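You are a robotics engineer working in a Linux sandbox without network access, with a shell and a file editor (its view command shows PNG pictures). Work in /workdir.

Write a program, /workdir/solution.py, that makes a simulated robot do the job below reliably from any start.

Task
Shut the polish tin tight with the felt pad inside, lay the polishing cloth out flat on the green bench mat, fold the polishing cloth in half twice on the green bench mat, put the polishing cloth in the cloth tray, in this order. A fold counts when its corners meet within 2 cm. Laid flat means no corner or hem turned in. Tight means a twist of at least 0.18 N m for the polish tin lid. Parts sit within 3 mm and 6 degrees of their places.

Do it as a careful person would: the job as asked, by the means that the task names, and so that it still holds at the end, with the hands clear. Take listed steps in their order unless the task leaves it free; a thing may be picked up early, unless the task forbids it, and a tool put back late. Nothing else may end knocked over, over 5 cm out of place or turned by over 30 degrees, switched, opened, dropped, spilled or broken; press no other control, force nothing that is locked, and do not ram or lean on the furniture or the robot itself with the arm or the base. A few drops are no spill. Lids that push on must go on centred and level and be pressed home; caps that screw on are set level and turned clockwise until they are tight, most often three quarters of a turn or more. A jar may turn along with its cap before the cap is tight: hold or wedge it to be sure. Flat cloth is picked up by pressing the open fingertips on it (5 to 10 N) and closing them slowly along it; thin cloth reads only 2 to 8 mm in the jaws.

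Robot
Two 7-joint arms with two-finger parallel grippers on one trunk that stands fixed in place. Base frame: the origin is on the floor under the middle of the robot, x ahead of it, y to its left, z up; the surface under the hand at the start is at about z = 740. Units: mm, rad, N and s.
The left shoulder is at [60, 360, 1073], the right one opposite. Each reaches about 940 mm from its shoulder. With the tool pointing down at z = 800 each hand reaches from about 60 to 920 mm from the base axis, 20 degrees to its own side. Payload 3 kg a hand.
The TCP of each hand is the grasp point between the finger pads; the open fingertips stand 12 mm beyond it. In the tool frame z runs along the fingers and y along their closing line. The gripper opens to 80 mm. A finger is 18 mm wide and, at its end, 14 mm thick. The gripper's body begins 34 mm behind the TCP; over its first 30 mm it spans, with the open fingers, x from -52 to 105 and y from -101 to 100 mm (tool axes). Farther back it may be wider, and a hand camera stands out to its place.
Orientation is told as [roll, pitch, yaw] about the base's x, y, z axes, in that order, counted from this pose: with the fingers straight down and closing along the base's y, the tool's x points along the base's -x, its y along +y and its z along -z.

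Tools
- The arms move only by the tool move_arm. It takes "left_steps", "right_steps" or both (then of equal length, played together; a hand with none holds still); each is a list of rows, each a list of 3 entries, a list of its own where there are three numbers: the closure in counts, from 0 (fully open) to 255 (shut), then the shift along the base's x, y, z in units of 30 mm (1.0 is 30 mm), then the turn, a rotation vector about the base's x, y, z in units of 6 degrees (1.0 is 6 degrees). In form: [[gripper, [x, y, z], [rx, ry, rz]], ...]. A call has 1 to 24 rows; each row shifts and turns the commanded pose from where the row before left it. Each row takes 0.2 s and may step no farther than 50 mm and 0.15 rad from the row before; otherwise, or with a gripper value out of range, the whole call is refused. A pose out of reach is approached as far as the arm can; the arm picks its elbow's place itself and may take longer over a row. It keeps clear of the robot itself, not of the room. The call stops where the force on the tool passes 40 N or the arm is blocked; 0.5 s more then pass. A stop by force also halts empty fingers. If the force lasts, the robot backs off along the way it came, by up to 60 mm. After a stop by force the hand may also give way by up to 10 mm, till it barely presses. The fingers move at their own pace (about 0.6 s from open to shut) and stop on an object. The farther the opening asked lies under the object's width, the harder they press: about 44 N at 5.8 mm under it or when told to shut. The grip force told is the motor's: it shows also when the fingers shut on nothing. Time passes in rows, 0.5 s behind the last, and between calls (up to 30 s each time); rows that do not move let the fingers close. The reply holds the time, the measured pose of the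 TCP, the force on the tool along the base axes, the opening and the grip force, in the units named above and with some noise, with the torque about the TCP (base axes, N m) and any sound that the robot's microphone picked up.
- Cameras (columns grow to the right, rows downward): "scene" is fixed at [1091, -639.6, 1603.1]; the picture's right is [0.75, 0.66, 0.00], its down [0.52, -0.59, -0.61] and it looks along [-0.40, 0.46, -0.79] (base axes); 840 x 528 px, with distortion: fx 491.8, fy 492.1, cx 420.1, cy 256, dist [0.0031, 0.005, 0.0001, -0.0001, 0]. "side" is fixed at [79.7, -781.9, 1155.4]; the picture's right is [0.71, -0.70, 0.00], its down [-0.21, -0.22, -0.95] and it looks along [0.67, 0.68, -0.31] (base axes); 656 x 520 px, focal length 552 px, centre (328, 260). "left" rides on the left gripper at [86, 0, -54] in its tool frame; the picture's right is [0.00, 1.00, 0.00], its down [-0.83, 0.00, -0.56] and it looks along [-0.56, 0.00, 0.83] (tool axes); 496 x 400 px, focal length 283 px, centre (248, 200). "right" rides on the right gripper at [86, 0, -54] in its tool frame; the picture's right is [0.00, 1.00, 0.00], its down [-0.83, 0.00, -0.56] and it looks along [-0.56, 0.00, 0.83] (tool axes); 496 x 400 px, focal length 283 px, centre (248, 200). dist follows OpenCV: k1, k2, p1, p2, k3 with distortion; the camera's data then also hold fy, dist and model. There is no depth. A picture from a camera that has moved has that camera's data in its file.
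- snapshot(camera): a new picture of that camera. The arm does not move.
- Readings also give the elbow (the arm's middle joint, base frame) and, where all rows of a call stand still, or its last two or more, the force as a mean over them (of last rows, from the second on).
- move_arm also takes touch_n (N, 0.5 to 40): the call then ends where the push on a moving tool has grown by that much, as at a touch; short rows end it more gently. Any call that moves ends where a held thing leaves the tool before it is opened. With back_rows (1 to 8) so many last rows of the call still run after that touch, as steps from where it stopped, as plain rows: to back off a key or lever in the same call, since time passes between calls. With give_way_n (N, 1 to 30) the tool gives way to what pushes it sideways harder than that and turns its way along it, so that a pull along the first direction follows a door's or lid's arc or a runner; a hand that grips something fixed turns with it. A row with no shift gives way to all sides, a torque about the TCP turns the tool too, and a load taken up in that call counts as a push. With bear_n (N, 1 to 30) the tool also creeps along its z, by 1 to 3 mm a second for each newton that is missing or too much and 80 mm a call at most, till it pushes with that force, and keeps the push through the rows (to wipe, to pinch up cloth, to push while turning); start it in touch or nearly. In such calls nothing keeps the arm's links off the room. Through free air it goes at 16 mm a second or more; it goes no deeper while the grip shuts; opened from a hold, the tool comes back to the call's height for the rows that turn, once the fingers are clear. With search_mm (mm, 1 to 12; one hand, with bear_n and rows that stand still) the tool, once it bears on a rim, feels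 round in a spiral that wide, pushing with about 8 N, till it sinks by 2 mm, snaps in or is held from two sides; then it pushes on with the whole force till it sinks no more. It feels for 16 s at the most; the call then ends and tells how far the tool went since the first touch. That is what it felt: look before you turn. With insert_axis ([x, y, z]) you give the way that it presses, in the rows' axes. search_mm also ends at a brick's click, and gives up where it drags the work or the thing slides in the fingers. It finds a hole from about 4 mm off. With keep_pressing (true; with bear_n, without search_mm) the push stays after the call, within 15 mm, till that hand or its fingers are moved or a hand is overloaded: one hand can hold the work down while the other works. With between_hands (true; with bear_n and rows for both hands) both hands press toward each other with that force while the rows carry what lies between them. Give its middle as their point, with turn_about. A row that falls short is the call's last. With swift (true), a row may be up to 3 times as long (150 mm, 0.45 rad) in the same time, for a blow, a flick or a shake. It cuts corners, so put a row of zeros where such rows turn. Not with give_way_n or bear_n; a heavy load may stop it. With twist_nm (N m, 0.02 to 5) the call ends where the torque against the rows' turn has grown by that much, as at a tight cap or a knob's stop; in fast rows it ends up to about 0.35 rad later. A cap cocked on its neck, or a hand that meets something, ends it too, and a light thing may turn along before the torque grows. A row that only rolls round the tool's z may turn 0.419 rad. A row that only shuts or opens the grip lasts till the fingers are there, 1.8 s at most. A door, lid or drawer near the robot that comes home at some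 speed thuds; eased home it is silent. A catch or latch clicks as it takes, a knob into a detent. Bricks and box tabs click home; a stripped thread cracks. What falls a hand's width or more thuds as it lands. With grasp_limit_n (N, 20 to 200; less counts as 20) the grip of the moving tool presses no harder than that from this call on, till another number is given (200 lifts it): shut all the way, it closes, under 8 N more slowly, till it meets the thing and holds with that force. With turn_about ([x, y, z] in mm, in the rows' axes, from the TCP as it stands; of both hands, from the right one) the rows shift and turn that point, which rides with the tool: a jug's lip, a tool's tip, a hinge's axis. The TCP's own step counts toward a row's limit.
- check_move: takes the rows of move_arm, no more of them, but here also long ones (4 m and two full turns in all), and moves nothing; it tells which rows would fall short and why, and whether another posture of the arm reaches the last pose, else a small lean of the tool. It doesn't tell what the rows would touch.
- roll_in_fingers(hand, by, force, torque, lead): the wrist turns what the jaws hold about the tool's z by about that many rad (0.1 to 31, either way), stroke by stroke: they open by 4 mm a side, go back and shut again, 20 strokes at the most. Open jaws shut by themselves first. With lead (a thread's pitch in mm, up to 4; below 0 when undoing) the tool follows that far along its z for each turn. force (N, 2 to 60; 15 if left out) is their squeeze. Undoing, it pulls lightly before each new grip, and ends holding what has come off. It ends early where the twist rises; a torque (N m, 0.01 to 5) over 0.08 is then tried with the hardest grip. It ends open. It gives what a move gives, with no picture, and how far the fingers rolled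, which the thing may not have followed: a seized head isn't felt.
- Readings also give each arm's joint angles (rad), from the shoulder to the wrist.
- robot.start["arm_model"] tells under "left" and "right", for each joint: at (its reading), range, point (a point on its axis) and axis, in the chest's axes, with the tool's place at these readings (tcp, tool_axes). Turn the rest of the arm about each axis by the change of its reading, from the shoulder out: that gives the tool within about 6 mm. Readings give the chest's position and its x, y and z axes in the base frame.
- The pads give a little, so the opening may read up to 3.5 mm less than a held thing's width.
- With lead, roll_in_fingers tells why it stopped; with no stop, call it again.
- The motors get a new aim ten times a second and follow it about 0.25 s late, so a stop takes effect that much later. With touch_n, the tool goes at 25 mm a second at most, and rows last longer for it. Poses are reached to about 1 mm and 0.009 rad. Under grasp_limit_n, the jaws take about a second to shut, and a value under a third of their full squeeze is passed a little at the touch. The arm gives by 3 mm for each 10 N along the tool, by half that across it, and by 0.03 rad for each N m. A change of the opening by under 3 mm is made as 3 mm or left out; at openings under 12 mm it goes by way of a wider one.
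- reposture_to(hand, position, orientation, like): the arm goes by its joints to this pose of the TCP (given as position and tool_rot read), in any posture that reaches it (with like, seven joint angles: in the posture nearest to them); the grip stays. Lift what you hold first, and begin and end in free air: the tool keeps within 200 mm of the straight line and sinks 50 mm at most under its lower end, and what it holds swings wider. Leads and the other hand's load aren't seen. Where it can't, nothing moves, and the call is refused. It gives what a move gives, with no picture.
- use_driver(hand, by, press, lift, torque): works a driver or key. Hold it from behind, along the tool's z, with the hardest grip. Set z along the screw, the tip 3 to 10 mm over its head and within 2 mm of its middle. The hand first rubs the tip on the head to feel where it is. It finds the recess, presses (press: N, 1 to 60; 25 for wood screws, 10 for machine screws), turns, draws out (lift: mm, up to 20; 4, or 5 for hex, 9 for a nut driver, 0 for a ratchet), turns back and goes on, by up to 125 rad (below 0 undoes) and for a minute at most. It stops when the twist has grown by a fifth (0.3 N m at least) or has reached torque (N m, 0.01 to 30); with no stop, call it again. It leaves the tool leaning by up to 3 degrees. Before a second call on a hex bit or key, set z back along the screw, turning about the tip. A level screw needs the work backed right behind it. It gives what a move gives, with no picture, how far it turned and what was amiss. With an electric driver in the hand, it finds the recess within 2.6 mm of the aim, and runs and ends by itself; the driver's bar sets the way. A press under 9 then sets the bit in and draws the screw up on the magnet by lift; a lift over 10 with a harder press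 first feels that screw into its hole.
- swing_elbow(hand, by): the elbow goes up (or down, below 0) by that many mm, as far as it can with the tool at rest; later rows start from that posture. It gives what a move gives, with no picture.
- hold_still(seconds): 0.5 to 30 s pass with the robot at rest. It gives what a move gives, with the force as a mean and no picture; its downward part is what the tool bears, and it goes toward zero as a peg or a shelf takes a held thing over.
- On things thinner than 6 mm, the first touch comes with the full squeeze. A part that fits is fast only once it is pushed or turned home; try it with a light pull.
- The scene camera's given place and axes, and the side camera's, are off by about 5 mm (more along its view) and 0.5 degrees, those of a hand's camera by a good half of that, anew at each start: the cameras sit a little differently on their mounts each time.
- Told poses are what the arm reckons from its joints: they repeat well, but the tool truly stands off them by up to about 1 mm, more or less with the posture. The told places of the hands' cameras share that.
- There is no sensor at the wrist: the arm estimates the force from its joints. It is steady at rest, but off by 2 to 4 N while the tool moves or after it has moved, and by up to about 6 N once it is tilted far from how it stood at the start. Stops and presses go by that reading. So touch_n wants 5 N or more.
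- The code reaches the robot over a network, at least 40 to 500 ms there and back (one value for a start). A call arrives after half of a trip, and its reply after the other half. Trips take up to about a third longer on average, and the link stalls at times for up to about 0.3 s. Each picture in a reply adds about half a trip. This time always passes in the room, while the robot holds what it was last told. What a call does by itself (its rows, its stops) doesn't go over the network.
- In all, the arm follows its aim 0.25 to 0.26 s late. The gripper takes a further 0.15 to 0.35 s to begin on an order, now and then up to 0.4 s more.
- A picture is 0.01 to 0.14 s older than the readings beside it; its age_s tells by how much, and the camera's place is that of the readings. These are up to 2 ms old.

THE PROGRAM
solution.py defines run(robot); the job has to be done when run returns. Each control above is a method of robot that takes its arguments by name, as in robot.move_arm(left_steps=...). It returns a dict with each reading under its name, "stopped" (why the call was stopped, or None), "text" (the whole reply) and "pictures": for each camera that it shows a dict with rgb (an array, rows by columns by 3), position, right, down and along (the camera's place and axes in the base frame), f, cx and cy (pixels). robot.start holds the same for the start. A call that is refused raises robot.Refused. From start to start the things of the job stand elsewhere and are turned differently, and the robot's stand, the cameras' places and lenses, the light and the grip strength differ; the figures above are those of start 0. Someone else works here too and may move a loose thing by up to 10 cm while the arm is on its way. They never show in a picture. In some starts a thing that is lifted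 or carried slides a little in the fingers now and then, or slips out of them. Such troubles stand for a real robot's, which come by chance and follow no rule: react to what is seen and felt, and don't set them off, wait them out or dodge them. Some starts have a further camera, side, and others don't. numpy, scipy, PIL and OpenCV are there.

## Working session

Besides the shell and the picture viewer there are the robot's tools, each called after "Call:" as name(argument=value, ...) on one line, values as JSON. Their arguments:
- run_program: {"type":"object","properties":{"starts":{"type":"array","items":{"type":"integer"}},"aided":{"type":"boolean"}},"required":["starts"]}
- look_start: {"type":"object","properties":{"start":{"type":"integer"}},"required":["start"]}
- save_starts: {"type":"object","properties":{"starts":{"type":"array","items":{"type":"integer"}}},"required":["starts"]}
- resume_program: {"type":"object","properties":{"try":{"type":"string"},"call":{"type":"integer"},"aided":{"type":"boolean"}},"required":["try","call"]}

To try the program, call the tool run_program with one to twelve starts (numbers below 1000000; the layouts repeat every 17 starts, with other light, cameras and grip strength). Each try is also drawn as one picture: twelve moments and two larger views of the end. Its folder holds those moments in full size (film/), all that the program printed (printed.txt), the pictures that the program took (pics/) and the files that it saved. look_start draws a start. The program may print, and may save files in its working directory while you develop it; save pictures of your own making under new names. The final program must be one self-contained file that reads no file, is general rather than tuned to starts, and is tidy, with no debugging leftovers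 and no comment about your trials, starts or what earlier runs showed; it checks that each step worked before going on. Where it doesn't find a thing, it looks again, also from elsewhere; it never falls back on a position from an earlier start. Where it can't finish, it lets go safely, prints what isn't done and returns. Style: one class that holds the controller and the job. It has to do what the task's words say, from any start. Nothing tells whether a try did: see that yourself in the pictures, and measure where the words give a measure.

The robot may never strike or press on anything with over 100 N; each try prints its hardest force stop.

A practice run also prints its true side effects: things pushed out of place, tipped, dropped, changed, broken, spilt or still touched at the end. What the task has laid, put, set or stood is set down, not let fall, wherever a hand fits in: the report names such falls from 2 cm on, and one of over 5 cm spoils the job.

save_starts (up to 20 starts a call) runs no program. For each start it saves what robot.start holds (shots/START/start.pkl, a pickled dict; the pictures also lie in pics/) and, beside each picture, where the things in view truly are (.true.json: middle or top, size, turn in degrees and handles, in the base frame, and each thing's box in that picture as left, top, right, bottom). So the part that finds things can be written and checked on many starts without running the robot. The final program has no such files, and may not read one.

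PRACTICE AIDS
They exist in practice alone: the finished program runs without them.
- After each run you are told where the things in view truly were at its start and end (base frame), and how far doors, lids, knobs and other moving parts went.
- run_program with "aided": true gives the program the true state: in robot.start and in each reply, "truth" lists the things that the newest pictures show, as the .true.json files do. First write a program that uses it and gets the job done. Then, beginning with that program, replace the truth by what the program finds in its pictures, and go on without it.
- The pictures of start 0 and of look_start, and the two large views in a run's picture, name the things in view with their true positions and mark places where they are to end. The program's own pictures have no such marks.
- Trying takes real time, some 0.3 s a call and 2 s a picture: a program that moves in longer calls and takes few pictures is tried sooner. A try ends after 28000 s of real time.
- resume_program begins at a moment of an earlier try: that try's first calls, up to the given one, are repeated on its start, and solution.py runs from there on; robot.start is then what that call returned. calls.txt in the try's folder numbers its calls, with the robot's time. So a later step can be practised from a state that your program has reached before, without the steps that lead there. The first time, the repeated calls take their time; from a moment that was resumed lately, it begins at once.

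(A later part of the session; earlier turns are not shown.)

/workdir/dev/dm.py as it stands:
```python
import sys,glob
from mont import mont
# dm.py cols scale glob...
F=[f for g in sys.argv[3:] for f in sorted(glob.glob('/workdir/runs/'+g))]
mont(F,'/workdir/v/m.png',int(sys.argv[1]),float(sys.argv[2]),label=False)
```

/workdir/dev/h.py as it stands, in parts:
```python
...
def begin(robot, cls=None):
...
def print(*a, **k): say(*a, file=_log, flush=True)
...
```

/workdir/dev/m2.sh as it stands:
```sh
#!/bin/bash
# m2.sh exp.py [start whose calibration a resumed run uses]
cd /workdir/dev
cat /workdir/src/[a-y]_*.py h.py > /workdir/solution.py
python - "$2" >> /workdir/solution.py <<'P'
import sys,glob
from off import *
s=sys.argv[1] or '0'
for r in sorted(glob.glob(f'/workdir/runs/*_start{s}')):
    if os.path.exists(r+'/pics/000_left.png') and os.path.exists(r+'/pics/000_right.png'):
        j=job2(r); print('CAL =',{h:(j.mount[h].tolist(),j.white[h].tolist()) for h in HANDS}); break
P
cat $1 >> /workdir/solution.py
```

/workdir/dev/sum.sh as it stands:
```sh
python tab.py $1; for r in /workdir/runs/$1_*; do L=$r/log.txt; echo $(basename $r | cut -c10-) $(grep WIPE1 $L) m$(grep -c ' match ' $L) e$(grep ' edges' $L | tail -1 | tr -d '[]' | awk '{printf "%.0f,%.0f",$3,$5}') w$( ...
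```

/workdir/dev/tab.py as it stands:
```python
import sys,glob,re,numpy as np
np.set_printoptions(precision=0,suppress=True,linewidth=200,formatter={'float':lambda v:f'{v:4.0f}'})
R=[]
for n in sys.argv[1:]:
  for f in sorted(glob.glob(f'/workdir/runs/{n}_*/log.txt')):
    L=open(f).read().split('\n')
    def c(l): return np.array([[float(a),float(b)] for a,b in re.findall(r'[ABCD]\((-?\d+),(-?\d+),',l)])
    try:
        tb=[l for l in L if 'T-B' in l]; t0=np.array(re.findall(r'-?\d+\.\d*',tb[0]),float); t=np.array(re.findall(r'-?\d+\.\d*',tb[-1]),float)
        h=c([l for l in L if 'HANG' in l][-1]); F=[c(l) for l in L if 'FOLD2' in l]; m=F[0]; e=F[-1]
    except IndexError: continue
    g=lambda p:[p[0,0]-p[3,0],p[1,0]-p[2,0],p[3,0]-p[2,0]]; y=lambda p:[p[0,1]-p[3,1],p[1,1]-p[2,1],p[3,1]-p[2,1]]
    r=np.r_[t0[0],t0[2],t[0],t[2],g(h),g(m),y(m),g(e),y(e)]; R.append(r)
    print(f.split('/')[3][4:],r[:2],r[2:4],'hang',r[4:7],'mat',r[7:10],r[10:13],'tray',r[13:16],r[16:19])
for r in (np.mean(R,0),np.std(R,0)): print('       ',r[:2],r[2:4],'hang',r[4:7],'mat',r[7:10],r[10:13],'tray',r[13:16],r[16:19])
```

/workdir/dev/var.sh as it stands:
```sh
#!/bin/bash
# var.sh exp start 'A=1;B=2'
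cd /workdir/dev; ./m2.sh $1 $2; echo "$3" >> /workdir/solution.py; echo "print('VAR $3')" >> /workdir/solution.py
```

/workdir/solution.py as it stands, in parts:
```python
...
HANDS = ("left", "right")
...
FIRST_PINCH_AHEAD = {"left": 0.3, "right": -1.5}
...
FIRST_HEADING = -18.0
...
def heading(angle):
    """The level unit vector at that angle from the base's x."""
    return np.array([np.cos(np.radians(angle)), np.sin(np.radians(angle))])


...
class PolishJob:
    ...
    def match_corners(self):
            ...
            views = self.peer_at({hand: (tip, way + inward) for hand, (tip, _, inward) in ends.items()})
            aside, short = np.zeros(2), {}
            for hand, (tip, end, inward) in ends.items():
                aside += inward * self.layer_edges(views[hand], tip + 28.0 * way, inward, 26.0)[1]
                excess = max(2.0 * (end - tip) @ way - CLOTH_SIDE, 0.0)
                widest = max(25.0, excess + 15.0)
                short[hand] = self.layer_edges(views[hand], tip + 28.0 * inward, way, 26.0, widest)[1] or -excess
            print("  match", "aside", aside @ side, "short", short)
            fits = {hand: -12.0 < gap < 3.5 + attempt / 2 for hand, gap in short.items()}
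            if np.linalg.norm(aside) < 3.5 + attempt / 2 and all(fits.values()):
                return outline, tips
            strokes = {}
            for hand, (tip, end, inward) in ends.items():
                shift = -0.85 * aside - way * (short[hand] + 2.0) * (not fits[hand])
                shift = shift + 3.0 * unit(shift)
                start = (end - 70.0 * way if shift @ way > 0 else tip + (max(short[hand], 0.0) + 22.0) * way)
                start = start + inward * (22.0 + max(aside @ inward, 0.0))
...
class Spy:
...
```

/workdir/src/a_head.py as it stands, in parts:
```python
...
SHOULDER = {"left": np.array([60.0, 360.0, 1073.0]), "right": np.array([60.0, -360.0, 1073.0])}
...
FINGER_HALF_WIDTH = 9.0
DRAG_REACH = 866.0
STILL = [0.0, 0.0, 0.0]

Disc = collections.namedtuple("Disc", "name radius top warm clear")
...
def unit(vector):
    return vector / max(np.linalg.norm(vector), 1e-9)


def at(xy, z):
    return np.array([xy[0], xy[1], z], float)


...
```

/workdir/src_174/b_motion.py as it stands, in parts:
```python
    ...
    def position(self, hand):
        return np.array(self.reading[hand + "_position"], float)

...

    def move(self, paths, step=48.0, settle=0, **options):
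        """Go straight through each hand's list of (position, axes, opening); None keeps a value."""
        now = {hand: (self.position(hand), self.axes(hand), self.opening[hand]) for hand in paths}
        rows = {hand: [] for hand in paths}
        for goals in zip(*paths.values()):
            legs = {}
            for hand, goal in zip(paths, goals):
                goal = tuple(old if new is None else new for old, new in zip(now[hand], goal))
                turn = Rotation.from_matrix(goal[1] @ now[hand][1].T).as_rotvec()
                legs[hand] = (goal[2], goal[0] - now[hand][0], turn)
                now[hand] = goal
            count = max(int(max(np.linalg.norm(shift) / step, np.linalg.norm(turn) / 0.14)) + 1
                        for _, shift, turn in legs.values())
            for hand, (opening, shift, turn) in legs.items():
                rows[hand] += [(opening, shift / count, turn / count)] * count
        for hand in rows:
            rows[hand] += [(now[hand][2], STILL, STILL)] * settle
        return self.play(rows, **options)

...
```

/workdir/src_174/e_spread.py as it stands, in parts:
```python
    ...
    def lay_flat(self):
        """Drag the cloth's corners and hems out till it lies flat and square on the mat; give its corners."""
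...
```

```bash
cat /workdir/runs/176_start166/log.txt
```

```text
time: 212.6
left_position: [588.0, 130.2, 794.2]
left_tool_rot: [0.002, -0.003, -0.422]
left_force: [-0.6, 1.3, -0.9]
left_moment: [-0.15, -0.05, 0.04]
left_grip_width: 0.0
left_finger_force: 30.6
left_joint angles: [0.232, 0.552, 0.168, 2.105, -0.188, 0.496, 0.119]
left_elbow: [284.8, 293.2, 1299.8]
right_position: [914.5, -202.2, 792.9]
right_tool_rot: [0.0, -0.453, 0.192]
right_force: [0.0, 0.9, -2.6]
right_moment: [0.02, -0.2, -0.15]
right_grip_width: 0.0
right_finger_force: 33.7
right_joint angles: [0.182, 1.663, 0.0, 0.175, 0.003, 0.85, -0.012]
right_elbow: [361.9, -304.0, 962.0]
left joints allow a turn about the tool's z of: [4.363, -2.793]
right joints allow a turn about the tool's z of: [2.094, -3.665]
chest position: [0.0, -0.1, 1073.1]
chest axes: [[1.0, 0.0, 0.0001], [0.0, 1.0, 0.0], [-0.0001, 0.0, 1.0]]
{'left': {'at': [0.13282, -0.06039, 0.13195, 2.2595, 0.00942, 0.94248, 0.25883], 'range': [[-2.86234, 2.86234], [-1.72788, 1.72788], [-2.86234, 2.86234], [0.10472, 3.03687], [-2.86234, 2.86234], [-0.57596, 3.12414], [-3.64774, 2.07694]], 'point': [[60.0, 360.0, 0.0], [60.0, 360.0, 0.0], [41.1, 362.5, 315.4], [120.6, 341.0, 320.4], [467.5, 248.3, 161.2], [467.5, 248.3, 161.2], [552.5, 225.8, 54.1]], 'axis': [[0.0, 0.0, -1.0], [0.1324, 0.9912, 0.0], [0.0598, -0.008, -0.9982], [0.2614, 0.9652, 0.0079], [-0.7817, 0.2069, 0.5883], [0.2561, 0.9667, 0.0003], [0.0004, -0.0005, 1.0]], 'slides': [False, False, False, False, False, False, False], 'tcp': [552.5, 225.9, -45.9], 'tool_axes': [[-1.0, 0.0002, 0.0004], [0.0002, 1.0, 0.0005], [-0.0004, 0.0005, -1.0]]}, 'right': {'at': [0.2988, 0.09704, 0.0843, 2.06211, -0.0096, 0.98297, 0.38816], 'range': [[-2.86234, 2.86234], [-1.72788, 1.72788], [-2.86234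, 2.86234], [0.10472, 3.03687], [-2.86234, 2.86234], [-0.57596, 3.12414], [-3.64774, 2.07694]], 'point': [[60.0, -360.0, 0.0], [60.0, -360.0, 0.0], [89.3, -351.0, 314.5], [165.4, -320.3, 306.5], [503.8, -182.8, 162.2], [503.8, -182.8, 162.2], [585.3, -149.5, 55.2]], 'axis': [[0.0, 0.0, 1.0], [-0.2943, 0.9557, 0.0], [0.0926, 0.0285, 0.9953], [-0.3734, 0.9276, 0.0082], [0.7702, 0.3149, -0.5546], [-0.3783, 0.9257, 0.0002], [-0.0001, 0.0002, -1.0]], 'slides': [False, False, False, False, False, False, False], 'tcp': [585.3, -149.4, -44.8], 'tool_axes': [[-1.0, 0.0002, 0.0001], [0.0002, 1.0, 0.0002], [-0.0001, 0.0002, -1.0]]}}
time: 213.9
left_position: [594.6, 151.4, 812.4]
left_tool_rot: [0.002, -0.002, -0.367]
left_force: [-0.1, -0.6, 0.5]
left_moment: [0.19, -0.04, 0.03]
left_grip_width: 0.0
left_finger_force: 31.0
left_joint angles: [0.201, 0.504, 0.164, 2.122, -0.162, 0.525, 0.119]
left_elbow: [277.1, 302.0, 1309.9]
right_position: [908.6, -196.3, 801.4]
right_tool_rot: [-0.002, -0.431, 0.18]
right_force: [-1.5, 1.1, -3.4]
right_moment: [-0.12, -0.48, -0.37]
right_grip_width: 79.7
right_finger_force: 0.0
right_joint angles: [0.192, 1.681, -0.005, 0.112, -0.002, 0.92, 0.014]
right_elbow: [360.0, -302.3, 957.1]
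right hand out of reach, approached as far as the arm can: row 1 (row 1: joint 4 at its end (1 is at the shoulder); short by 34.0 mm and 0.052 rad)
left joints allow a turn about the tool's z of: [4.363, -2.793]
right joints allow a turn about the tool's z of: [1.92, -3.665]
chest position: [0.2, -0.1, 1073.1]
chest axes: [[1.0, 0.0, -0.0001], [0.0, 1.0, 0.0], [0.0001, 0.0, 1.0]]
time: 214.7
left_position: [599.4, 170.8, 828.5]
left_tool_rot: [0.002, -0.002, -0.323]
left_force: [-0.9, -0.1, 0.0]
left_moment: [0.12, -0.16, -0.12]
left_grip_width: 0.0
left_finger_force: 29.8
left_joint angles: [0.171, 0.463, 0.161, 2.136, -0.14, 0.552, 0.11]
left_elbow: [268.2, 311.1, 1319.9]
right_position: [907.2, -194.2, 802.8]
right_tool_rot: [0.002, -0.422, 0.18]
right_force: [2.1, 0.6, -4.0]
right_moment: [-0.05, -0.16, -0.18]
right_grip_width: 79.7
right_finger_force: 0.3
right_joint angles: [0.194, 1.677, -0.005, 0.11, 0.0, 0.934, 0.016]
right_elbow: [360.1, -301.1, 957.0]
right hand out of reach, approached as far as the arm can: row 1 (row 1: joint 4 at its end (1 is at the shoulder); short by 41.0 mm and 0.07 rad)
left joints allow a turn about the tool's z of: [4.363, -2.793]
right joints allow a turn about the tool's z of: [1.92, -3.665]
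chest position: [0.2, -0.1, 1073.1]
chest axes: [[1.0, 0.0, -0.0001], [0.0, 1.0, 0.0], [0.0001, 0.0, 1.0]]
time: 219.4
left_position: [599.6, 170.6, 828.6]
left_tool_rot: [0.003, 0.0, -0.324]
left_force: [0.5, 1.2, 0.4]
left_moment: [0.06, 0.02, 0.12]
left_grip_width: 0.0
left_finger_force: 30.2
left_joint angles: [0.173, 0.463, 0.161, 2.135, -0.141, 0.553, 0.112]
left_elbow: [267.9, 310.1, 1319.0]
right_position: [622.2, -230.6, 1040.3]
right_tool_rot: [0.004, -0.002, 0.006]
right_force: [0.6, -0.7, -1.4]
right_moment: [0.11, -0.27, -0.35]
right_grip_width: 79.7
right_finger_force: 0.0
right_joint angles: [0.173, 0.113, 0.054, 2.007, -0.003, 1.018, 0.225]
right_elbow: [175.2, -335.1, 1378.0]
chest position: [0.1, -0.1, 1073.1]
chest axes: [[1.0, 0.0, 0.0], [0.0, 1.0, 0.0], [0.0, 0.0, 1.0]]
```

```bash
cd /workdir/dev; cat reg.py; grep -v -E 'lack|cover|spread TRUE' ../runs/172_start157/log.txt | cut -c1-170 | head -60; bash sum.sh 172 2>/dev/null | head -40
```

```text
import sys,glob,re,numpy as np
np.set_printoptions(precision=1,suppress=True,linewidth=220)
num=lambda l:np.array(re.findall(r'-?\d+\.?\d*',l),float)
def c(l): return np.array([[float(a),float(b)] for a,b in re.findall(r'[ABCD]\((-?\d+),(-?\d+),',l)])
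g=lambda p:[p[0,0]-p[3,0],p[1,0]-p[2,0],p[3,0]-p[2,0]]
R=[];N=[]
for n in sys.argv[1:]:
  for f in sorted(glob.glob(f'/workdir/runs/{n}_*/log.txt')):
    L=open(f).read().split('\n')
    try:
        t=num([l for l in L if 'T-B' in l][-1]); h=c([l for l in L if 'HANG' in l][-1]); F=[c(l) for l in L if 'FOLD2' in l]
        w=num([l for l in L if 'pinched' in l][-1]); e=num([l for l in L if ' edges' in l][-1]); mid=num([l for l in L if 'MID' in l][-1].split('tips')[1])
        if len(w)<2: continue
    except IndexError: continue
    mx=lambda p:max(np.linalg.norm(a-b) for a in p for b in p)
    R.append(np.r_[t,e[1],e[3],mid,w,g(h),g(F[0]),mx(F[0]),mx(F[-1])]); N.append(f.split('/')[3])
R=np.array(R); names='tbL asL tbR asR e1 e2 mid0 mid1 wL wR hAD hBC hDC mAD mBC mDC mmax tmax'.split()
ok=R[:,11]<9; R=R[ok]; print(len(R)); C=np.corrcoef(R.T)
print(' '*6,' '.join(f'{n:>5}' for n in names))
print('mean  ',' '.join(f'{v:5.1f}' for v in R.mean(0))); print('sd    ',' '.join(f'{v:5.1f}' for v in R.std(0)))
for i in range(10,18): print(f'{names[i]:6}',' '.join(f'{v:5.2f}' for v in C[i]))
for nm,m in (('thinR',R[:,9]<4.5),('thickR',R[:,9]>=4.5),('thinL',R[:,8]<5),('thickL',R[:,8]>=5)): print(f'{nm:6}',' '.join(f'{v:5.1f}' for v in R[m].mean(0)),m.sum())
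VAR TIN_TOO=0;SECOND_PINCH_ASIDE=dict(left=-1.,right=5.)
WIPE1 22.0
  [29] stop=None ('l', [891.6, 106.9, 759.7], [-4.9, 1.6, 7.0], 0.0) ('r', [576.7, -196.5, 757.1], [6.5, 0.1, 9.2], 0.0) left hand OOR: row 16 (row 16: the arm is stretch
  pinched [2.5, 3.1]
PULL [18.1 20.  18.  18.2]
  [99] HANG A(-28,-6,z38) B(309,6,z37) C(319,13,z38) D(-22,7,z39)
  [105 t=217.6] folded TRUE (704,148,3) (588,-171,2) (590,-179,1) (706,142,1) open 0.53 top 761.0
     tips [ 706.  146.  590. -180.  746. -243.  862.   84.]
     T-B [-3.8  5.1] [-4.4  7. ]
  rect [182.2 354.5] 1.02
  match aside 8.749999999999998 short {'left': -0.0, 'right': -0.0}
  [113 t=231.3] folded TRUE (699,142,3) (586,-178,3) (590,-179,1) (706,142,1) open 0.53 top 762.0
     tips [ 701.  140.  587. -180.  748. -240.  859.   87.]
     T-B [-6.7 -2.2] [-4.1 -0.3]
  rect [181.1 347.9] 1.01
  match aside 0.0 short {'left': -0.0, 'right': np.float64(-4.484194687324759)}
  MID edge-tips 0.2570748684613183 -2.2169013800358326
  edges [ -9.8  12.  -11.4  15.5]
  pinched [4.3, 2.2]
PULL [18.4 17.  15.3 19.8]
  [128] HANG A(11,27,z35) B(12,8,z34) C(18,9,z30) D(16,18,z29)
  [140 t=284.7]  TRUE (626,-38,6) (628,-40,1) (637,-36,2) (636,-36,4) open 0.27 top 778.0
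     FOLD2 A(-6,-1,z6) B(-3,-3,z1) C(5,2,z2) D(4,2,z4) max 11.9
  rect [174.3 175.3] 1.0
  margin -263.0
   stage before [-10.  -2.] [-9. -4.] [-1.  0.]
  tray [ 646. -535.  881. -300.] angle -9.200401306152344
  raked 5.4 [ 752.7 -216.4  759.7]
   stage squeezed [-13.  -4.] [-9. -3.] [-1.  1.]
   stage arrived [-14.  -6.] [-11.  -1.] [-1.  1.]
  [158 t=323.7]  TRUE (709,-322,6) (713,-319,1) (724,-318,3) (723,-317,4) open 0.25 top 776.0
     FOLD2 A(-8,-4,z6) B(-4,-1,z1) C(7,2,z3) D(5,3,z4) max 15.8
   stage released [-14.  -5.] [-11.  -1.] [-1.  1.]
  rect [175.1 179.2] 0.98
  margin 4.0
  centre [-12.1   4.4] 14.506645202636719
  [169 t=341.2]  TRUE (677,-337,6) (679,-333,1) (690,-329,3) (689,-328,4) open 0.25 top 777.0
     FOLD2 A(-6,-6,z6) B(-5,-2,z1) C(6,4,z3) D(5,4,z4) max 15.6
  rect [173.2 177.3] 0.98
  margin 28.0
start154 [  -5   -3] [  -5   -2] hang [  -7   -5   -6] mat [  -9   -7   -6] [   1   -6   -2] tray [ -10  -14   -8] [  -3   -6   -2]
start155 [  -2   -4] [  -5   -4] hang [  -6   -7   -7] mat [ -12   -6   -5] [  -1   -5    1] tray [ -14  -13    7] [  -6   -2   -2]
start156 [  -6   -5] [  -5   -5] hang [ -11   -8    1] mat [ -15   -9   -2] [  -1   -3    2] tray [ -13  -15    0] [  -7   -2    2]
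start157 [  -4   -4] [  -7   -4] hang [  -5   -6   -2] mat [ -10   -8   -1] [  -3   -5    0] tray [ -11  -11   -1] [ -10   -6    0]
start158 [  -5   -7] [  -4   -7] hang [   4   -5  -10] mat [  -2   -8   -5] [   3   -1    1] tray [  -5   -9   -7] [  -3   -5    0]
start159 [  -5   -5] [  -4   -5] hang [  -2    2   -2] mat [  -6   -2   -4] [   0   -4   -2] tray [ -14   -6    2] [ -12   -3   -7]
start160 [  -3   -8] [  -7   -8] hang [  -3   -9   -3] mat [  -1   -7   -2] [   1   -6    1] tray [  -6  -10    6] [  -5   -4    0]
start161 [  -2   -4] [  -5   -4] hang [  -9    4   22] mat [ -11   -1   16] [   3   -6   -3] tray [ -18  -10   20] [  -2   -4   -1]
start162 [  -6   -4] [  -5   -5] hang [  -4   -1   -1] mat [  -5   -1   -1] [   1   -3   -3] tray [  -5   -5    3] [  -4   -4   -2]
start163 [  -4   -5] [  -4   -5] hang [  -7    2    0] mat [  -6   -5   -8] [  -2   -8   -3] tray [  -8  -11   -7] [  -6   -1   -1]
start164 [  -6   -7] [  -5   -7] hang [   3   -5   -8] mat [  -3   -7   -5] [  -1   -3    2] tray [  -7  -11   -3] [  -7   -5    0]
start165 [  -6   -6] [  -8   -4] hang [ -11  -11  -14] mat [ -13  -11   -8] [  -4  -10    1] tray [ -11  -13    2] [ -11  -13   -2]
        [  -4   -5] [  -5   -5] hang [  -5   -4   -2] mat [  -8   -6   -3] [  -0   -5   -0] tray [ -10  -11    1] [  -6   -5   -1]
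        [   1    1] [   1    1] hang [   5    5    9] mat [   4    3    6] [   2    2    2] tray [   4    3    7] [   3    3    2]
154 WIPE1 22.0 m2 e14,18 w 4.1 6.1 PULL [17 17 15 17 ] max 15.2 19.3 19.5 raked 2.0 0st 0slip
155 WIPE1 8.0 m2 e13,15 w 4.2 7.5 PULL [19 18 15 22] max 17.4 19.9 19.3 raked 3.9 0st 0slip
156 WIPE1 8.0 m2 e12,16 w 6.7 2.6 PULL [15 15 14 17] max 16.6 16.6 raked 3.5 0st 0slip
157 WIPE1 22.0 m2 e12,16 w 4.3 2.2 PULL [18 17 15 19] max 11.9 15.8 15.6 raked 5.4 0st 0slip
158 WIPE1 22.0 m2 e13,16 w 4.1 2.0 PULL [20 16 16 18] max 8.2 8.2 13.3 12.7 raked 0.0 raked 3.1 1st 0slip
159 WIPE1 8.0 m2 e13,17 w 4.3 7.7 PULL [18 15 14 18] max 10.4 22.4 22.4 raked 4.1 0st 0slip
160 WIPE1 8.0 m2 e14,17 w 4.2 2.8 PULL [18 17 14 20] max 9.5 17.2 raked 3.0 2st 0slip
161 WIPE1 22.0 m2 e12,16 w 2.9 PULL [12 6 5 13 ] max 17.3 30.2 raked 2.3 0st 0slip
162 WIPE1 8.0 m2 e14,16 w 3.9 2.0 PULL [19 16 14 19] max 7.3 8.3 8.3 raked 3.5 1st 0slip
163 WIPE1 8.0 m2 e13,16 w 4.3 9.3 PULL [18 16 15 19] max 14.6 17.2 raked 3.6 0st 0slip
164 WIPE1 22.0 m2 e14,16 w 3.8 2.3 PULL [18 17 16 19] max 9.2 12.0 11.6 raked 2.9 1st 0slip
165 WIPE1 22.0 m2 e12,16 w 6.2 9.5 PULL [18 13 12 22 ] max 22.4 20.7 19.3 raked 4.6 1st 0slip
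```

```bash
cd /workdir/runs; for n in $(seq 128 172); do f=$(ls -d ${n}_* 2>/dev/null | head -1); c=$(ls -d ${n}_* | wc -l); echo "$n ($c) $(grep -h '^VAR' $f/log.txt | cut -c1-110) | $(grep -h -E '^(FIRST_PINCH_AHEAD|PINCH_AHEAD|AHEAD)' $f/solution.py | head -1) $(grep -h 'fits = ' $f/solution.py | head -1 | sed 's/^ *//' | cut -c1-60)"; done; cd ../dev; python reg.py 16{0,1,2,3,4,5,6,7,8,9} 170 172
```

```text
128 (1) VAR PICS=1 |  fits = sorted(self.circles(self.view, disc, spot, reach), ke
129 (1) VAR ORDER="scsc" |  fits = sorted(self.circles(self.view, disc, spot, reach), ke
130 (1) VAR X=1 |  fits = sorted(self.circles(self.view, disc, spot, reach), ke
131 (1) VAR ORDER="ohoh" |  fits = sorted(self.circles(self.view, disc, spot, reach), ke
132 (1) VAR ENDS=8 |  fits = sorted(self.circles(self.view, disc, spot, reach), ke
133 (1) VAR X=1 |  fits = sorted(self.circles(self.view, disc, spot, reach), ke
134 (1) VAR X=1 |  fits = sorted(self.circles(self.view, disc, spot, reach), ke
135 (1) VAR X=1 |  fits = sorted(self.circles(self.view, disc, spot, reach), ke
136 (12) VAR X=1 |  fits = sorted(self.circles(self.view, disc, spot, reach), ke
137 (12) VAR X=1 |  fits = sorted(self.circles(self.view, disc, spot, reach), ke
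138 (1) VAR X=1 |  fits = sorted(self.circles(self.view, disc, spot, reach), ke
139 (1) VAR X=1 |  fits = sorted(self.circles(self.view, disc, spot, reach), ke
140 (1) VAR X=1 |  fits = sorted(self.circles(self.view, disc, spot, reach), ke
141 (1) VAR X=1 |  fits = sorted(self.circles(self.view, disc, spot, reach), ke
142 (1) VAR X=1 |  fits = sorted(self.circles(self.view, disc, spot, reach), ke
143 (1) VAR X=1 |  fits = sorted(self.circles(self.view, disc, spot, reach), ke
144 (1) VAR TPATH=((160.,815.),(125.,790.),(100.,772.),(0.,766.)) |  fits = sorted(self.circles(self.view, disc, spot, reach), ke
145 (12) VAR X=1 |  fits = sorted(self.circles(self.view, disc, spot, reach), ke
146 (1) VAR X=1 |  fits = sorted(self.circles(self.view, disc, spot, reach), ke
147 (1) VAR CFG=[dict(RW=34,RX=55),dict(RW=44,RF=16.,RT=2.),dict(RF=8.,RT=5.,RX=70),dict(MODE="diag"),dict(MODE="creas |  fits = sorted(self.circles(self.view, disc, spot, reach), ke
148 (1) VAR RW=34;RX=68 |  fits = sorted(self.circles(self.view, disc, spot, reach), ke
149 (1) VAR RW=44;DIAG=45. |  fits = sorted(self.circles(self.view, disc, spot, reach), ke
150 (1) VAR RW=26;RX=55 |  fits = sorted(self.circles(self.view, disc, spot, reach), ke
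151 (1) VAR EVEN=0 |  fits = sorted(self.circles(self.view, disc, spot, reach), ke
152 (1) VAR EVEN=0 |  fits = sorted(self.circles(self.view, disc, spot, reach), ke
153 (1) VAR EVEN=0 |  fits = sorted(self.circles(self.view, disc, spot, reach), ke
154 (1) VAR EVEN=0 |  fits = sorted(self.circles(self.view, disc, spot, reach), ke
155 (1) VAR TRACE=1 |  fits = sorted(self.circles(self.view, disc, spot, reach), ke
156 (1) VAR X=1 |  fits = sorted(self.circles(self.view, disc, spot, reach), ke
157 (1) VAR TRACE=2 |  fits = sorted(self.circles(self.view, disc, spot, reach), ke
158 (1) VAR CFG=[dict()] |  fits = sorted(self.circles(self.view, disc, spot, reach), ke
159 (1) VAR RX=10. |  fits = sorted(self.circles(self.view, disc, spot, reach), ke
160 (1) VAR RX=10. |  fits = sorted(self.circles(self.view, disc, spot, reach), ke
161 (1) VAR RX=10. |  fits = sorted(self.circles(self.view, disc, spot, reach), ke
162 (1) VAR S=18. |  fits = sorted(self.circles(self.view, disc, spot, reach), ke
163 (1) VAR S=18. |  fits = sorted(self.circles(self.view, disc, spot, reach), ke
164 (1) VAR S=4. |  fits = sorted(self.circles(self.view, disc, spot, reach), ke
165 (1) VAR S=4. |  fits = sorted(self.circles(self.view, disc, spot, reach), ke
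166 (1) VAR S=4. |  fits = sorted(self.circles(self.view, disc, spot, reach), ke
167 (12) VAR X=1 |  fits = sorted(self.circles(self.view, disc, spot, reach), ke
168 (12) VAR TIN_TOO=0 |  fits = sorted(self.circles(self.view, disc, spot, reach), ke
169 (12) VAR TIN_TOO=0 |  fits = sorted(self.circles(self.view, disc, spot, reach), ke
170 (12) VAR TIN_TOO=0 |  fits = sorted(self.circles(self.view, disc, spot, reach), ke
171 (12) VAR TIN_TOO=0;SECOND_PINCH_ASIDE=dict(left=-1.,right=5.) | FIRST_PINCH_AHEAD = {"left": 0.3, "right": -1.5} fits = sorted(self.circles(self.view, disc, spot, reach), ke
172 (12) VAR TIN_TOO=0;SECOND_PINCH_ASIDE=dict(left=-1.,right=5.) | FIRST_PINCH_AHEAD = {"left": 0.3, "right": -1.5} fits = sorted(self.circles(self.view, disc, spot, reach), ke
35
         tbL   asL   tbR   asR    e1    e2  mid0  mid1    wL    wR   hAD   hBC   hDC   mAD   mBC   mDC  mmax  tmax
mean    -4.8   1.1  -4.8   0.4  13.5  16.5  -0.7  -2.5   4.7   4.2  -3.9  -5.9  -5.3  -6.9  -8.8  -4.0  15.4  19.2
sd       2.1   1.6   2.7   1.3   1.4   1.3   0.7   1.1   1.0   2.8   5.3   3.1   6.2   4.7   4.2   5.9   5.2   5.8
hAD     0.05  0.27 -0.34  0.08  0.02  0.05 -0.20  0.17 -0.54 -0.22  1.00  0.14 -0.43  0.85  0.08 -0.27 -0.34 -0.35
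hBC     0.20  0.21  0.08  0.31  0.02  0.12 -0.30 -0.33 -0.22  0.42  0.14  1.00  0.19  0.18  0.51 -0.03 -0.29 -0.19
hDC     0.11 -0.12 -0.03 -0.25 -0.11 -0.05  0.17 -0.01 -0.07 -0.18 -0.43  0.19  1.00 -0.33  0.26  0.75  0.07  0.17
mAD     0.05  0.26 -0.57  0.09 -0.04 -0.03 -0.18  0.32 -0.59 -0.18  0.85  0.18 -0.33  1.00 -0.11 -0.08 -0.28 -0.19
mBC     0.27  0.13  0.39  0.23  0.36  0.40 -0.15 -0.20 -0.08  0.22  0.08  0.51  0.26 -0.11  1.00 -0.07 -0.50 -0.38
mDC    -0.11 -0.10 -0.26 -0.26 -0.26 -0.30  0.05  0.10 -0.05 -0.20 -0.27 -0.03  0.75 -0.08 -0.07  1.00  0.23  0.42
mmax   -0.18 -0.08 -0.02 -0.07  0.05  0.00  0.21  0.01  0.49  0.13 -0.34 -0.29  0.07 -0.28 -0.50  0.23  1.00  0.69
tmax   -0.14 -0.19 -0.03 -0.14 -0.06 -0.14  0.20  0.06  0.31  0.18 -0.35 -0.19  0.17 -0.19 -0.38  0.42  0.69  1.00
thinR   -5.0   1.1  -5.4   0.2  13.4  16.4  -0.7  -2.4   4.6   2.2  -3.3  -6.9  -4.5  -6.3  -9.7  -3.0  15.1  18.5 23
thickR  -4.5   1.2  -3.7   0.7  13.7  16.8  -0.6  -2.8   4.9   7.9  -5.1  -3.9  -6.8  -7.9  -7.2  -5.9  16.1  20.5 12
thinL   -4.5   1.3  -5.4   0.3  13.2  16.4  -0.7  -2.4   4.2   3.9  -2.3  -5.3  -4.5  -5.4  -8.5  -3.5  13.8  17.8 25
thickL  -5.5   0.7  -3.4   0.6  14.1  16.8  -0.7  -2.9   6.0   4.8  -8.0  -7.3  -7.2 -10.6  -9.6  -5.3  19.5  22.6 10
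```

```bash
cd /workdir; python - <<'E'
def sub(f,a,b):
    s=open(f).read(); assert s.count(a)==1,(f,a,s.count(a)); open(f,'w').write(s.replace(a,b))
sub('src/b_motion.py','''    def move(self, paths, step=48.0, settle=0, **options):
        """Go straight through each hand's list of (position, axes, opening); None keeps a value."""
''','''    def free_elbow(self, hand):
        """Bend back an elbow that went through straight at full reach, which keeps its hand from coming home."""
        joints = np.array(self.reading[hand + "_joint angles"])
        if joints[3] < STRAIGHT_ELBOW and self.position(hand)[2] > 780.0:
            place = self.position(hand) + at(-40.0 * unit((self.position(hand) - SHOULDER[hand])[:2]), 40.0)
            self.reading = self.robot.reposture_to(
                hand=hand, position=place.tolist(), orientation=list(self.reading[hand + "_tool_rot"]),
                like=(joints + [0, -0.5, 0, 1.0, 0, -0.5, 0]).tolist())

    def move(self, paths, step=48.0, settle=0, **options):
        """Go straight through each hand's list of (position, axes, opening); None keeps a value."""
        for hand in paths:
            self.free_elbow(hand)
''')
sub('src/a_head.py','DRAG_REACH = 866.0\n','DRAG_REACH = 866.0\nSTRAIGHT_ELBOW = 0.42\n')
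E
cd dev; cat > e100.py <<'E'
def run(robot):
    j=begin(robot,Dev); j.mat=np.array([[552.,-267],[979,168]]); j.robot.loud=True
    j.free_elbow('right'); print(j.reading['text']); j.robot.loud=False
    print(j.lay_flat())
E
./m2.sh e100.py 166; grep -n 'joint 4' /workdir/runs/1[4-7]*/log.txt | cut -c1-260 | head
```

```text
/workdir/runs/176_start166/log.txt:40:right hand out of reach, approached as far as the arm can: row 1 (row 1: joint 4 at its end (1 is at the shoulder); short by 34.0 mm and 0.052 rad)
/workdir/runs/176_start166/log.txt:62:right hand out of reach, approached as far as the arm can: row 1 (row 1: joint 4 at its end (1 is at the shoulder); short by 41.0 mm and 0.07 rad)
```

Call:
resume_program(try="175_start166", call=121, aided=true)

```text
start 166: the program ran to its end; ended at 278 s after 35 calls; force stops 0; side effects: none; picture: runs/177_start166/film.png
truly, at the start (base frame, mm): polish tin middle [729.0, 239.0, 760.0], turned -95.0 degrees; felt pad middle [846.0, 340.0, 746.0], turned -59.0 degrees; polish tin lid middle [824.0, 233.0, 746.0], turned -81.0 degrees; polishing cloth middle [765.0, -29.0, 759.0], its own corners [[660.0, 30.0, 745.0], [696.0, -147.0, 745.0], [853.0, -97.0, 745.0], [822.0, 87.0, 745.0]], 33% lying open; green bench mat top [765.0, -50.0, 744.0], turned -90.0 degrees; cloth tray top [765.0, -415.0, 744.0], turned -90.0 degrees; cloth tray middle [765.0, -415.0, 755.0], turned -90.0 degrees
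truly, at the end (base frame, mm): polish tin middle [788.0, 316.0, 760.0], turned -139.0 degrees; polish tin lid middle [788.0, 316.0, 776.0], turned -133.0 degrees; polishing cloth middle [739.0, -37.0, 745.0], its own corners [[565.0, 140.0, 745.0], [568.0, -203.0, 745.0], [907.0, -205.0, 745.0], [905.0, 126.0, 745.0]], 100% lying open; green bench mat top [765.0, -50.0, 744.0], turned -90.0 degrees; cloth tray top [765.0, -415.0, 744.0], turned -90.0 degrees
```

```bash
cd /workdir; cut -c1-200 runs/177_start166/log.txt | head -60; python - <<'E'
def sub(f,a,b):
    s=open(f).read(); assert s.count(a)==1,(f,a,s.count(a)); open(f,'w').write(s.replace(a,b))
s=open('dev/e74.py').read()
s=s[:s.index('TIN_TOO=0')]
s+='''    
class E(D):
    def drag(s,strokes,*a):
        if getattr(s,'matching',0)==1 and V==2:
            s.matching=2
            way=heading(FIRST_HEADING)
            strokes={h:(p,q+9.*way) for h,(p,q) in strokes.items()}
        super().drag(strokes,*a)
    def match_corners(s):
        s.matching=1; r=super().match_corners(); s.matching=0; return r
TIN_TOO=0
def run(robot):
    global V
    j=E(Spy(robot)); V=int(j.position('right')[0]*10+j.position('left')[1]*10)%3; print('WIPE1',V)
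    for h in HANDS: FIRST_PINCH_AHEAD[h]-=(3.5,6.5,0)[V]
    j.run()
'''
open('dev/e101.py','w').write(s)
E
cd dev; ./var.sh e101.py 103 'TIN_TOO=0'; sed -i 's/-12.0 < gap < 3.5 + attempt \/ 2/-12.0 < gap < 13.5 + attempt \/ 2/' ../solution.py; grep -n 'gap <' ../solution.py; python -m py_compile ../solution.py; tail -22 ../solution.py
```

```text
time: 215.9
left_position: [588.2, 130.0, 794.1]
left_tool_rot: [0.002, -0.002, -0.422]
left_force: [-0.4, 1.4, -0.6]
left_moment: [-0.12, -0.08, 0.12]
left_grip_width: 0.0
left_finger_force: 30.3
left_joint angles: [0.232, 0.552, 0.168, 2.105, -0.188, 0.497, 0.119]
left_elbow: [285.1, 293.0, 1299.1]
right_position: [874.9, -209.6, 832.4]
right_tool_rot: [0.002, -0.45, 0.187]
right_force: [0.1, -0.1, -3.7]
right_moment: [0.07, -0.35, -0.14]
right_grip_width: 0.0
right_finger_force: 33.8
right_joint angles: [0.124, 1.03, 0.079, 1.244, -0.117, 0.421, 0.058]
right_elbow: [370.1, -315.1, 1164.7]
chest position: [0.1, -0.1, 1073.1]
chest axes: [[1.0, 0.0, 0.0], [0.0, 1.0, 0.0], [0.0, 0.0, 1.0]]
  [5 t=220.9] spread TRUE (576,138,1) (638,-198,1) (911,-202,1) (859,125,1) open 0.75 top 783.0
     cover 0.716 seen-true [ 0.2 -0.4  1.5 -0.9  0.3  0.1  0.5  0.9] {'r': array([ 643. , -192. ,  -72.5,   -5.4]), 'l': array([836. , 104. ,  52.5,   5.4])}
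  [10 t=231.3] spread TRUE (578,139,1) (572,-201,1) (904,-207,1) (908,123,1) open 0.95 top 763.0
     cover 0.920 seen-true [ 0.2 -1.4  0.3 -0.7  1.5 -0.9  2.8 -1.4] {'l': array([605.,  25., -25.,   0.]), 'r': array([ 832., -178.,    0.,  -16.])}
  [15 t=240.0] spread TRUE (565,139,1) (572,-201,1) (902,-211,1) (904,121,1) open 0.97 top 762.0
     cover 0.949 seen-true [ 1.4  0.8  2.4 -1.8  1.6 -0.8  0.7  1.8] {'l': array([816., 103.,   0.,  18.]), 'r': array([591., -98., -11.,   0.])}
  [20 t=249.1] spread TRUE (565,139,1) (566,-202,1) (902,-210,1) (904,124,1) open 0.99 top 761.0
     cover 0.967 seen-true [ 2.5  0.9  2.5 -1.9  0.6 -0.8  1.8 -0.3] {'l': array([888. , 112. ,   4.5,  10.1]), 'r': array([ 892. , -197. ,    9.2,    4. ])}
  [25 t=259.5] spread TRUE (565,139,1) (571,-204,1) (910,-205,1) (904,125,1) open 0.99 top 761.0
     cover 0.965 seen-true [ 1.4 -0.2  1.3 -1.7  0.6 -1.8  1.8 -1.4] {'l': array([888. , 112. ,   4.4,  10.1]), 'r': array([588., -48.,  -8.,   0.])}
  [30 t=269.0] spread TRUE (565,139,1) (568,-204,1) (907,-205,1) (905,125,1) open 0.99 top 761.0
     cover 0.972 seen-true [ 2.5  0.9  2.4 -1.8  1.6 -1.8  1.8 -0.4] {'l': array([814., 110.,   0.,  11.])}
  [35 t=278.2] spread TRUE (565,140,1) (568,-203,1) (907,-205,1) (905,126,1) open 1.0 top 761.0
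     cover 0.972 seen-true [ 1.4 -1.2  1.3 -1.7  0.6 -1.8  1.8 -1.4] {}
[[ 566.4  138.8]
 [ 569.3 -204.7]
 [ 907.6 -206.8]
 [ 906.8  124.6]]
803:            fits = {hand: -12.0 < gap < 13.5 + attempt / 2 for hand, gap in short.items()}
        if TIN_TOO: super().shut_tin()
def stage(s,name):
    P=np.array(s.robot.truth['polishing cloth']['own_corners'])[:,:2]
    print('   stage',name,P[0]-P[3],P[1]-P[2],P[3]-P[2])
    
class E(D):
    def drag(s,strokes,*a):
        if getattr(s,'matching',0)==1 and V==2:
            s.matching=2
            way=heading(FIRST_HEADING)
            strokes={h:(p,q+9.*way) for h,(p,q) in strokes.items()}
        super().drag(strokes,*a)
    def match_corners(s):
        s.matching=1; r=super().match_corners(); s.matching=0; return r
TIN_TOO=0
def run(robot):
    global V
    j=E(Spy(robot)); V=int(j.position('right')[0]*10+j.position('left')[1]*10)%3; print('WIPE1',V)
    for h in HANDS: FIRST_PINCH_AHEAD[h]-=(3.5,6.5,0)[V]
    j.run()
TIN_TOO=0
print('VAR TIN_TOO=0')
```

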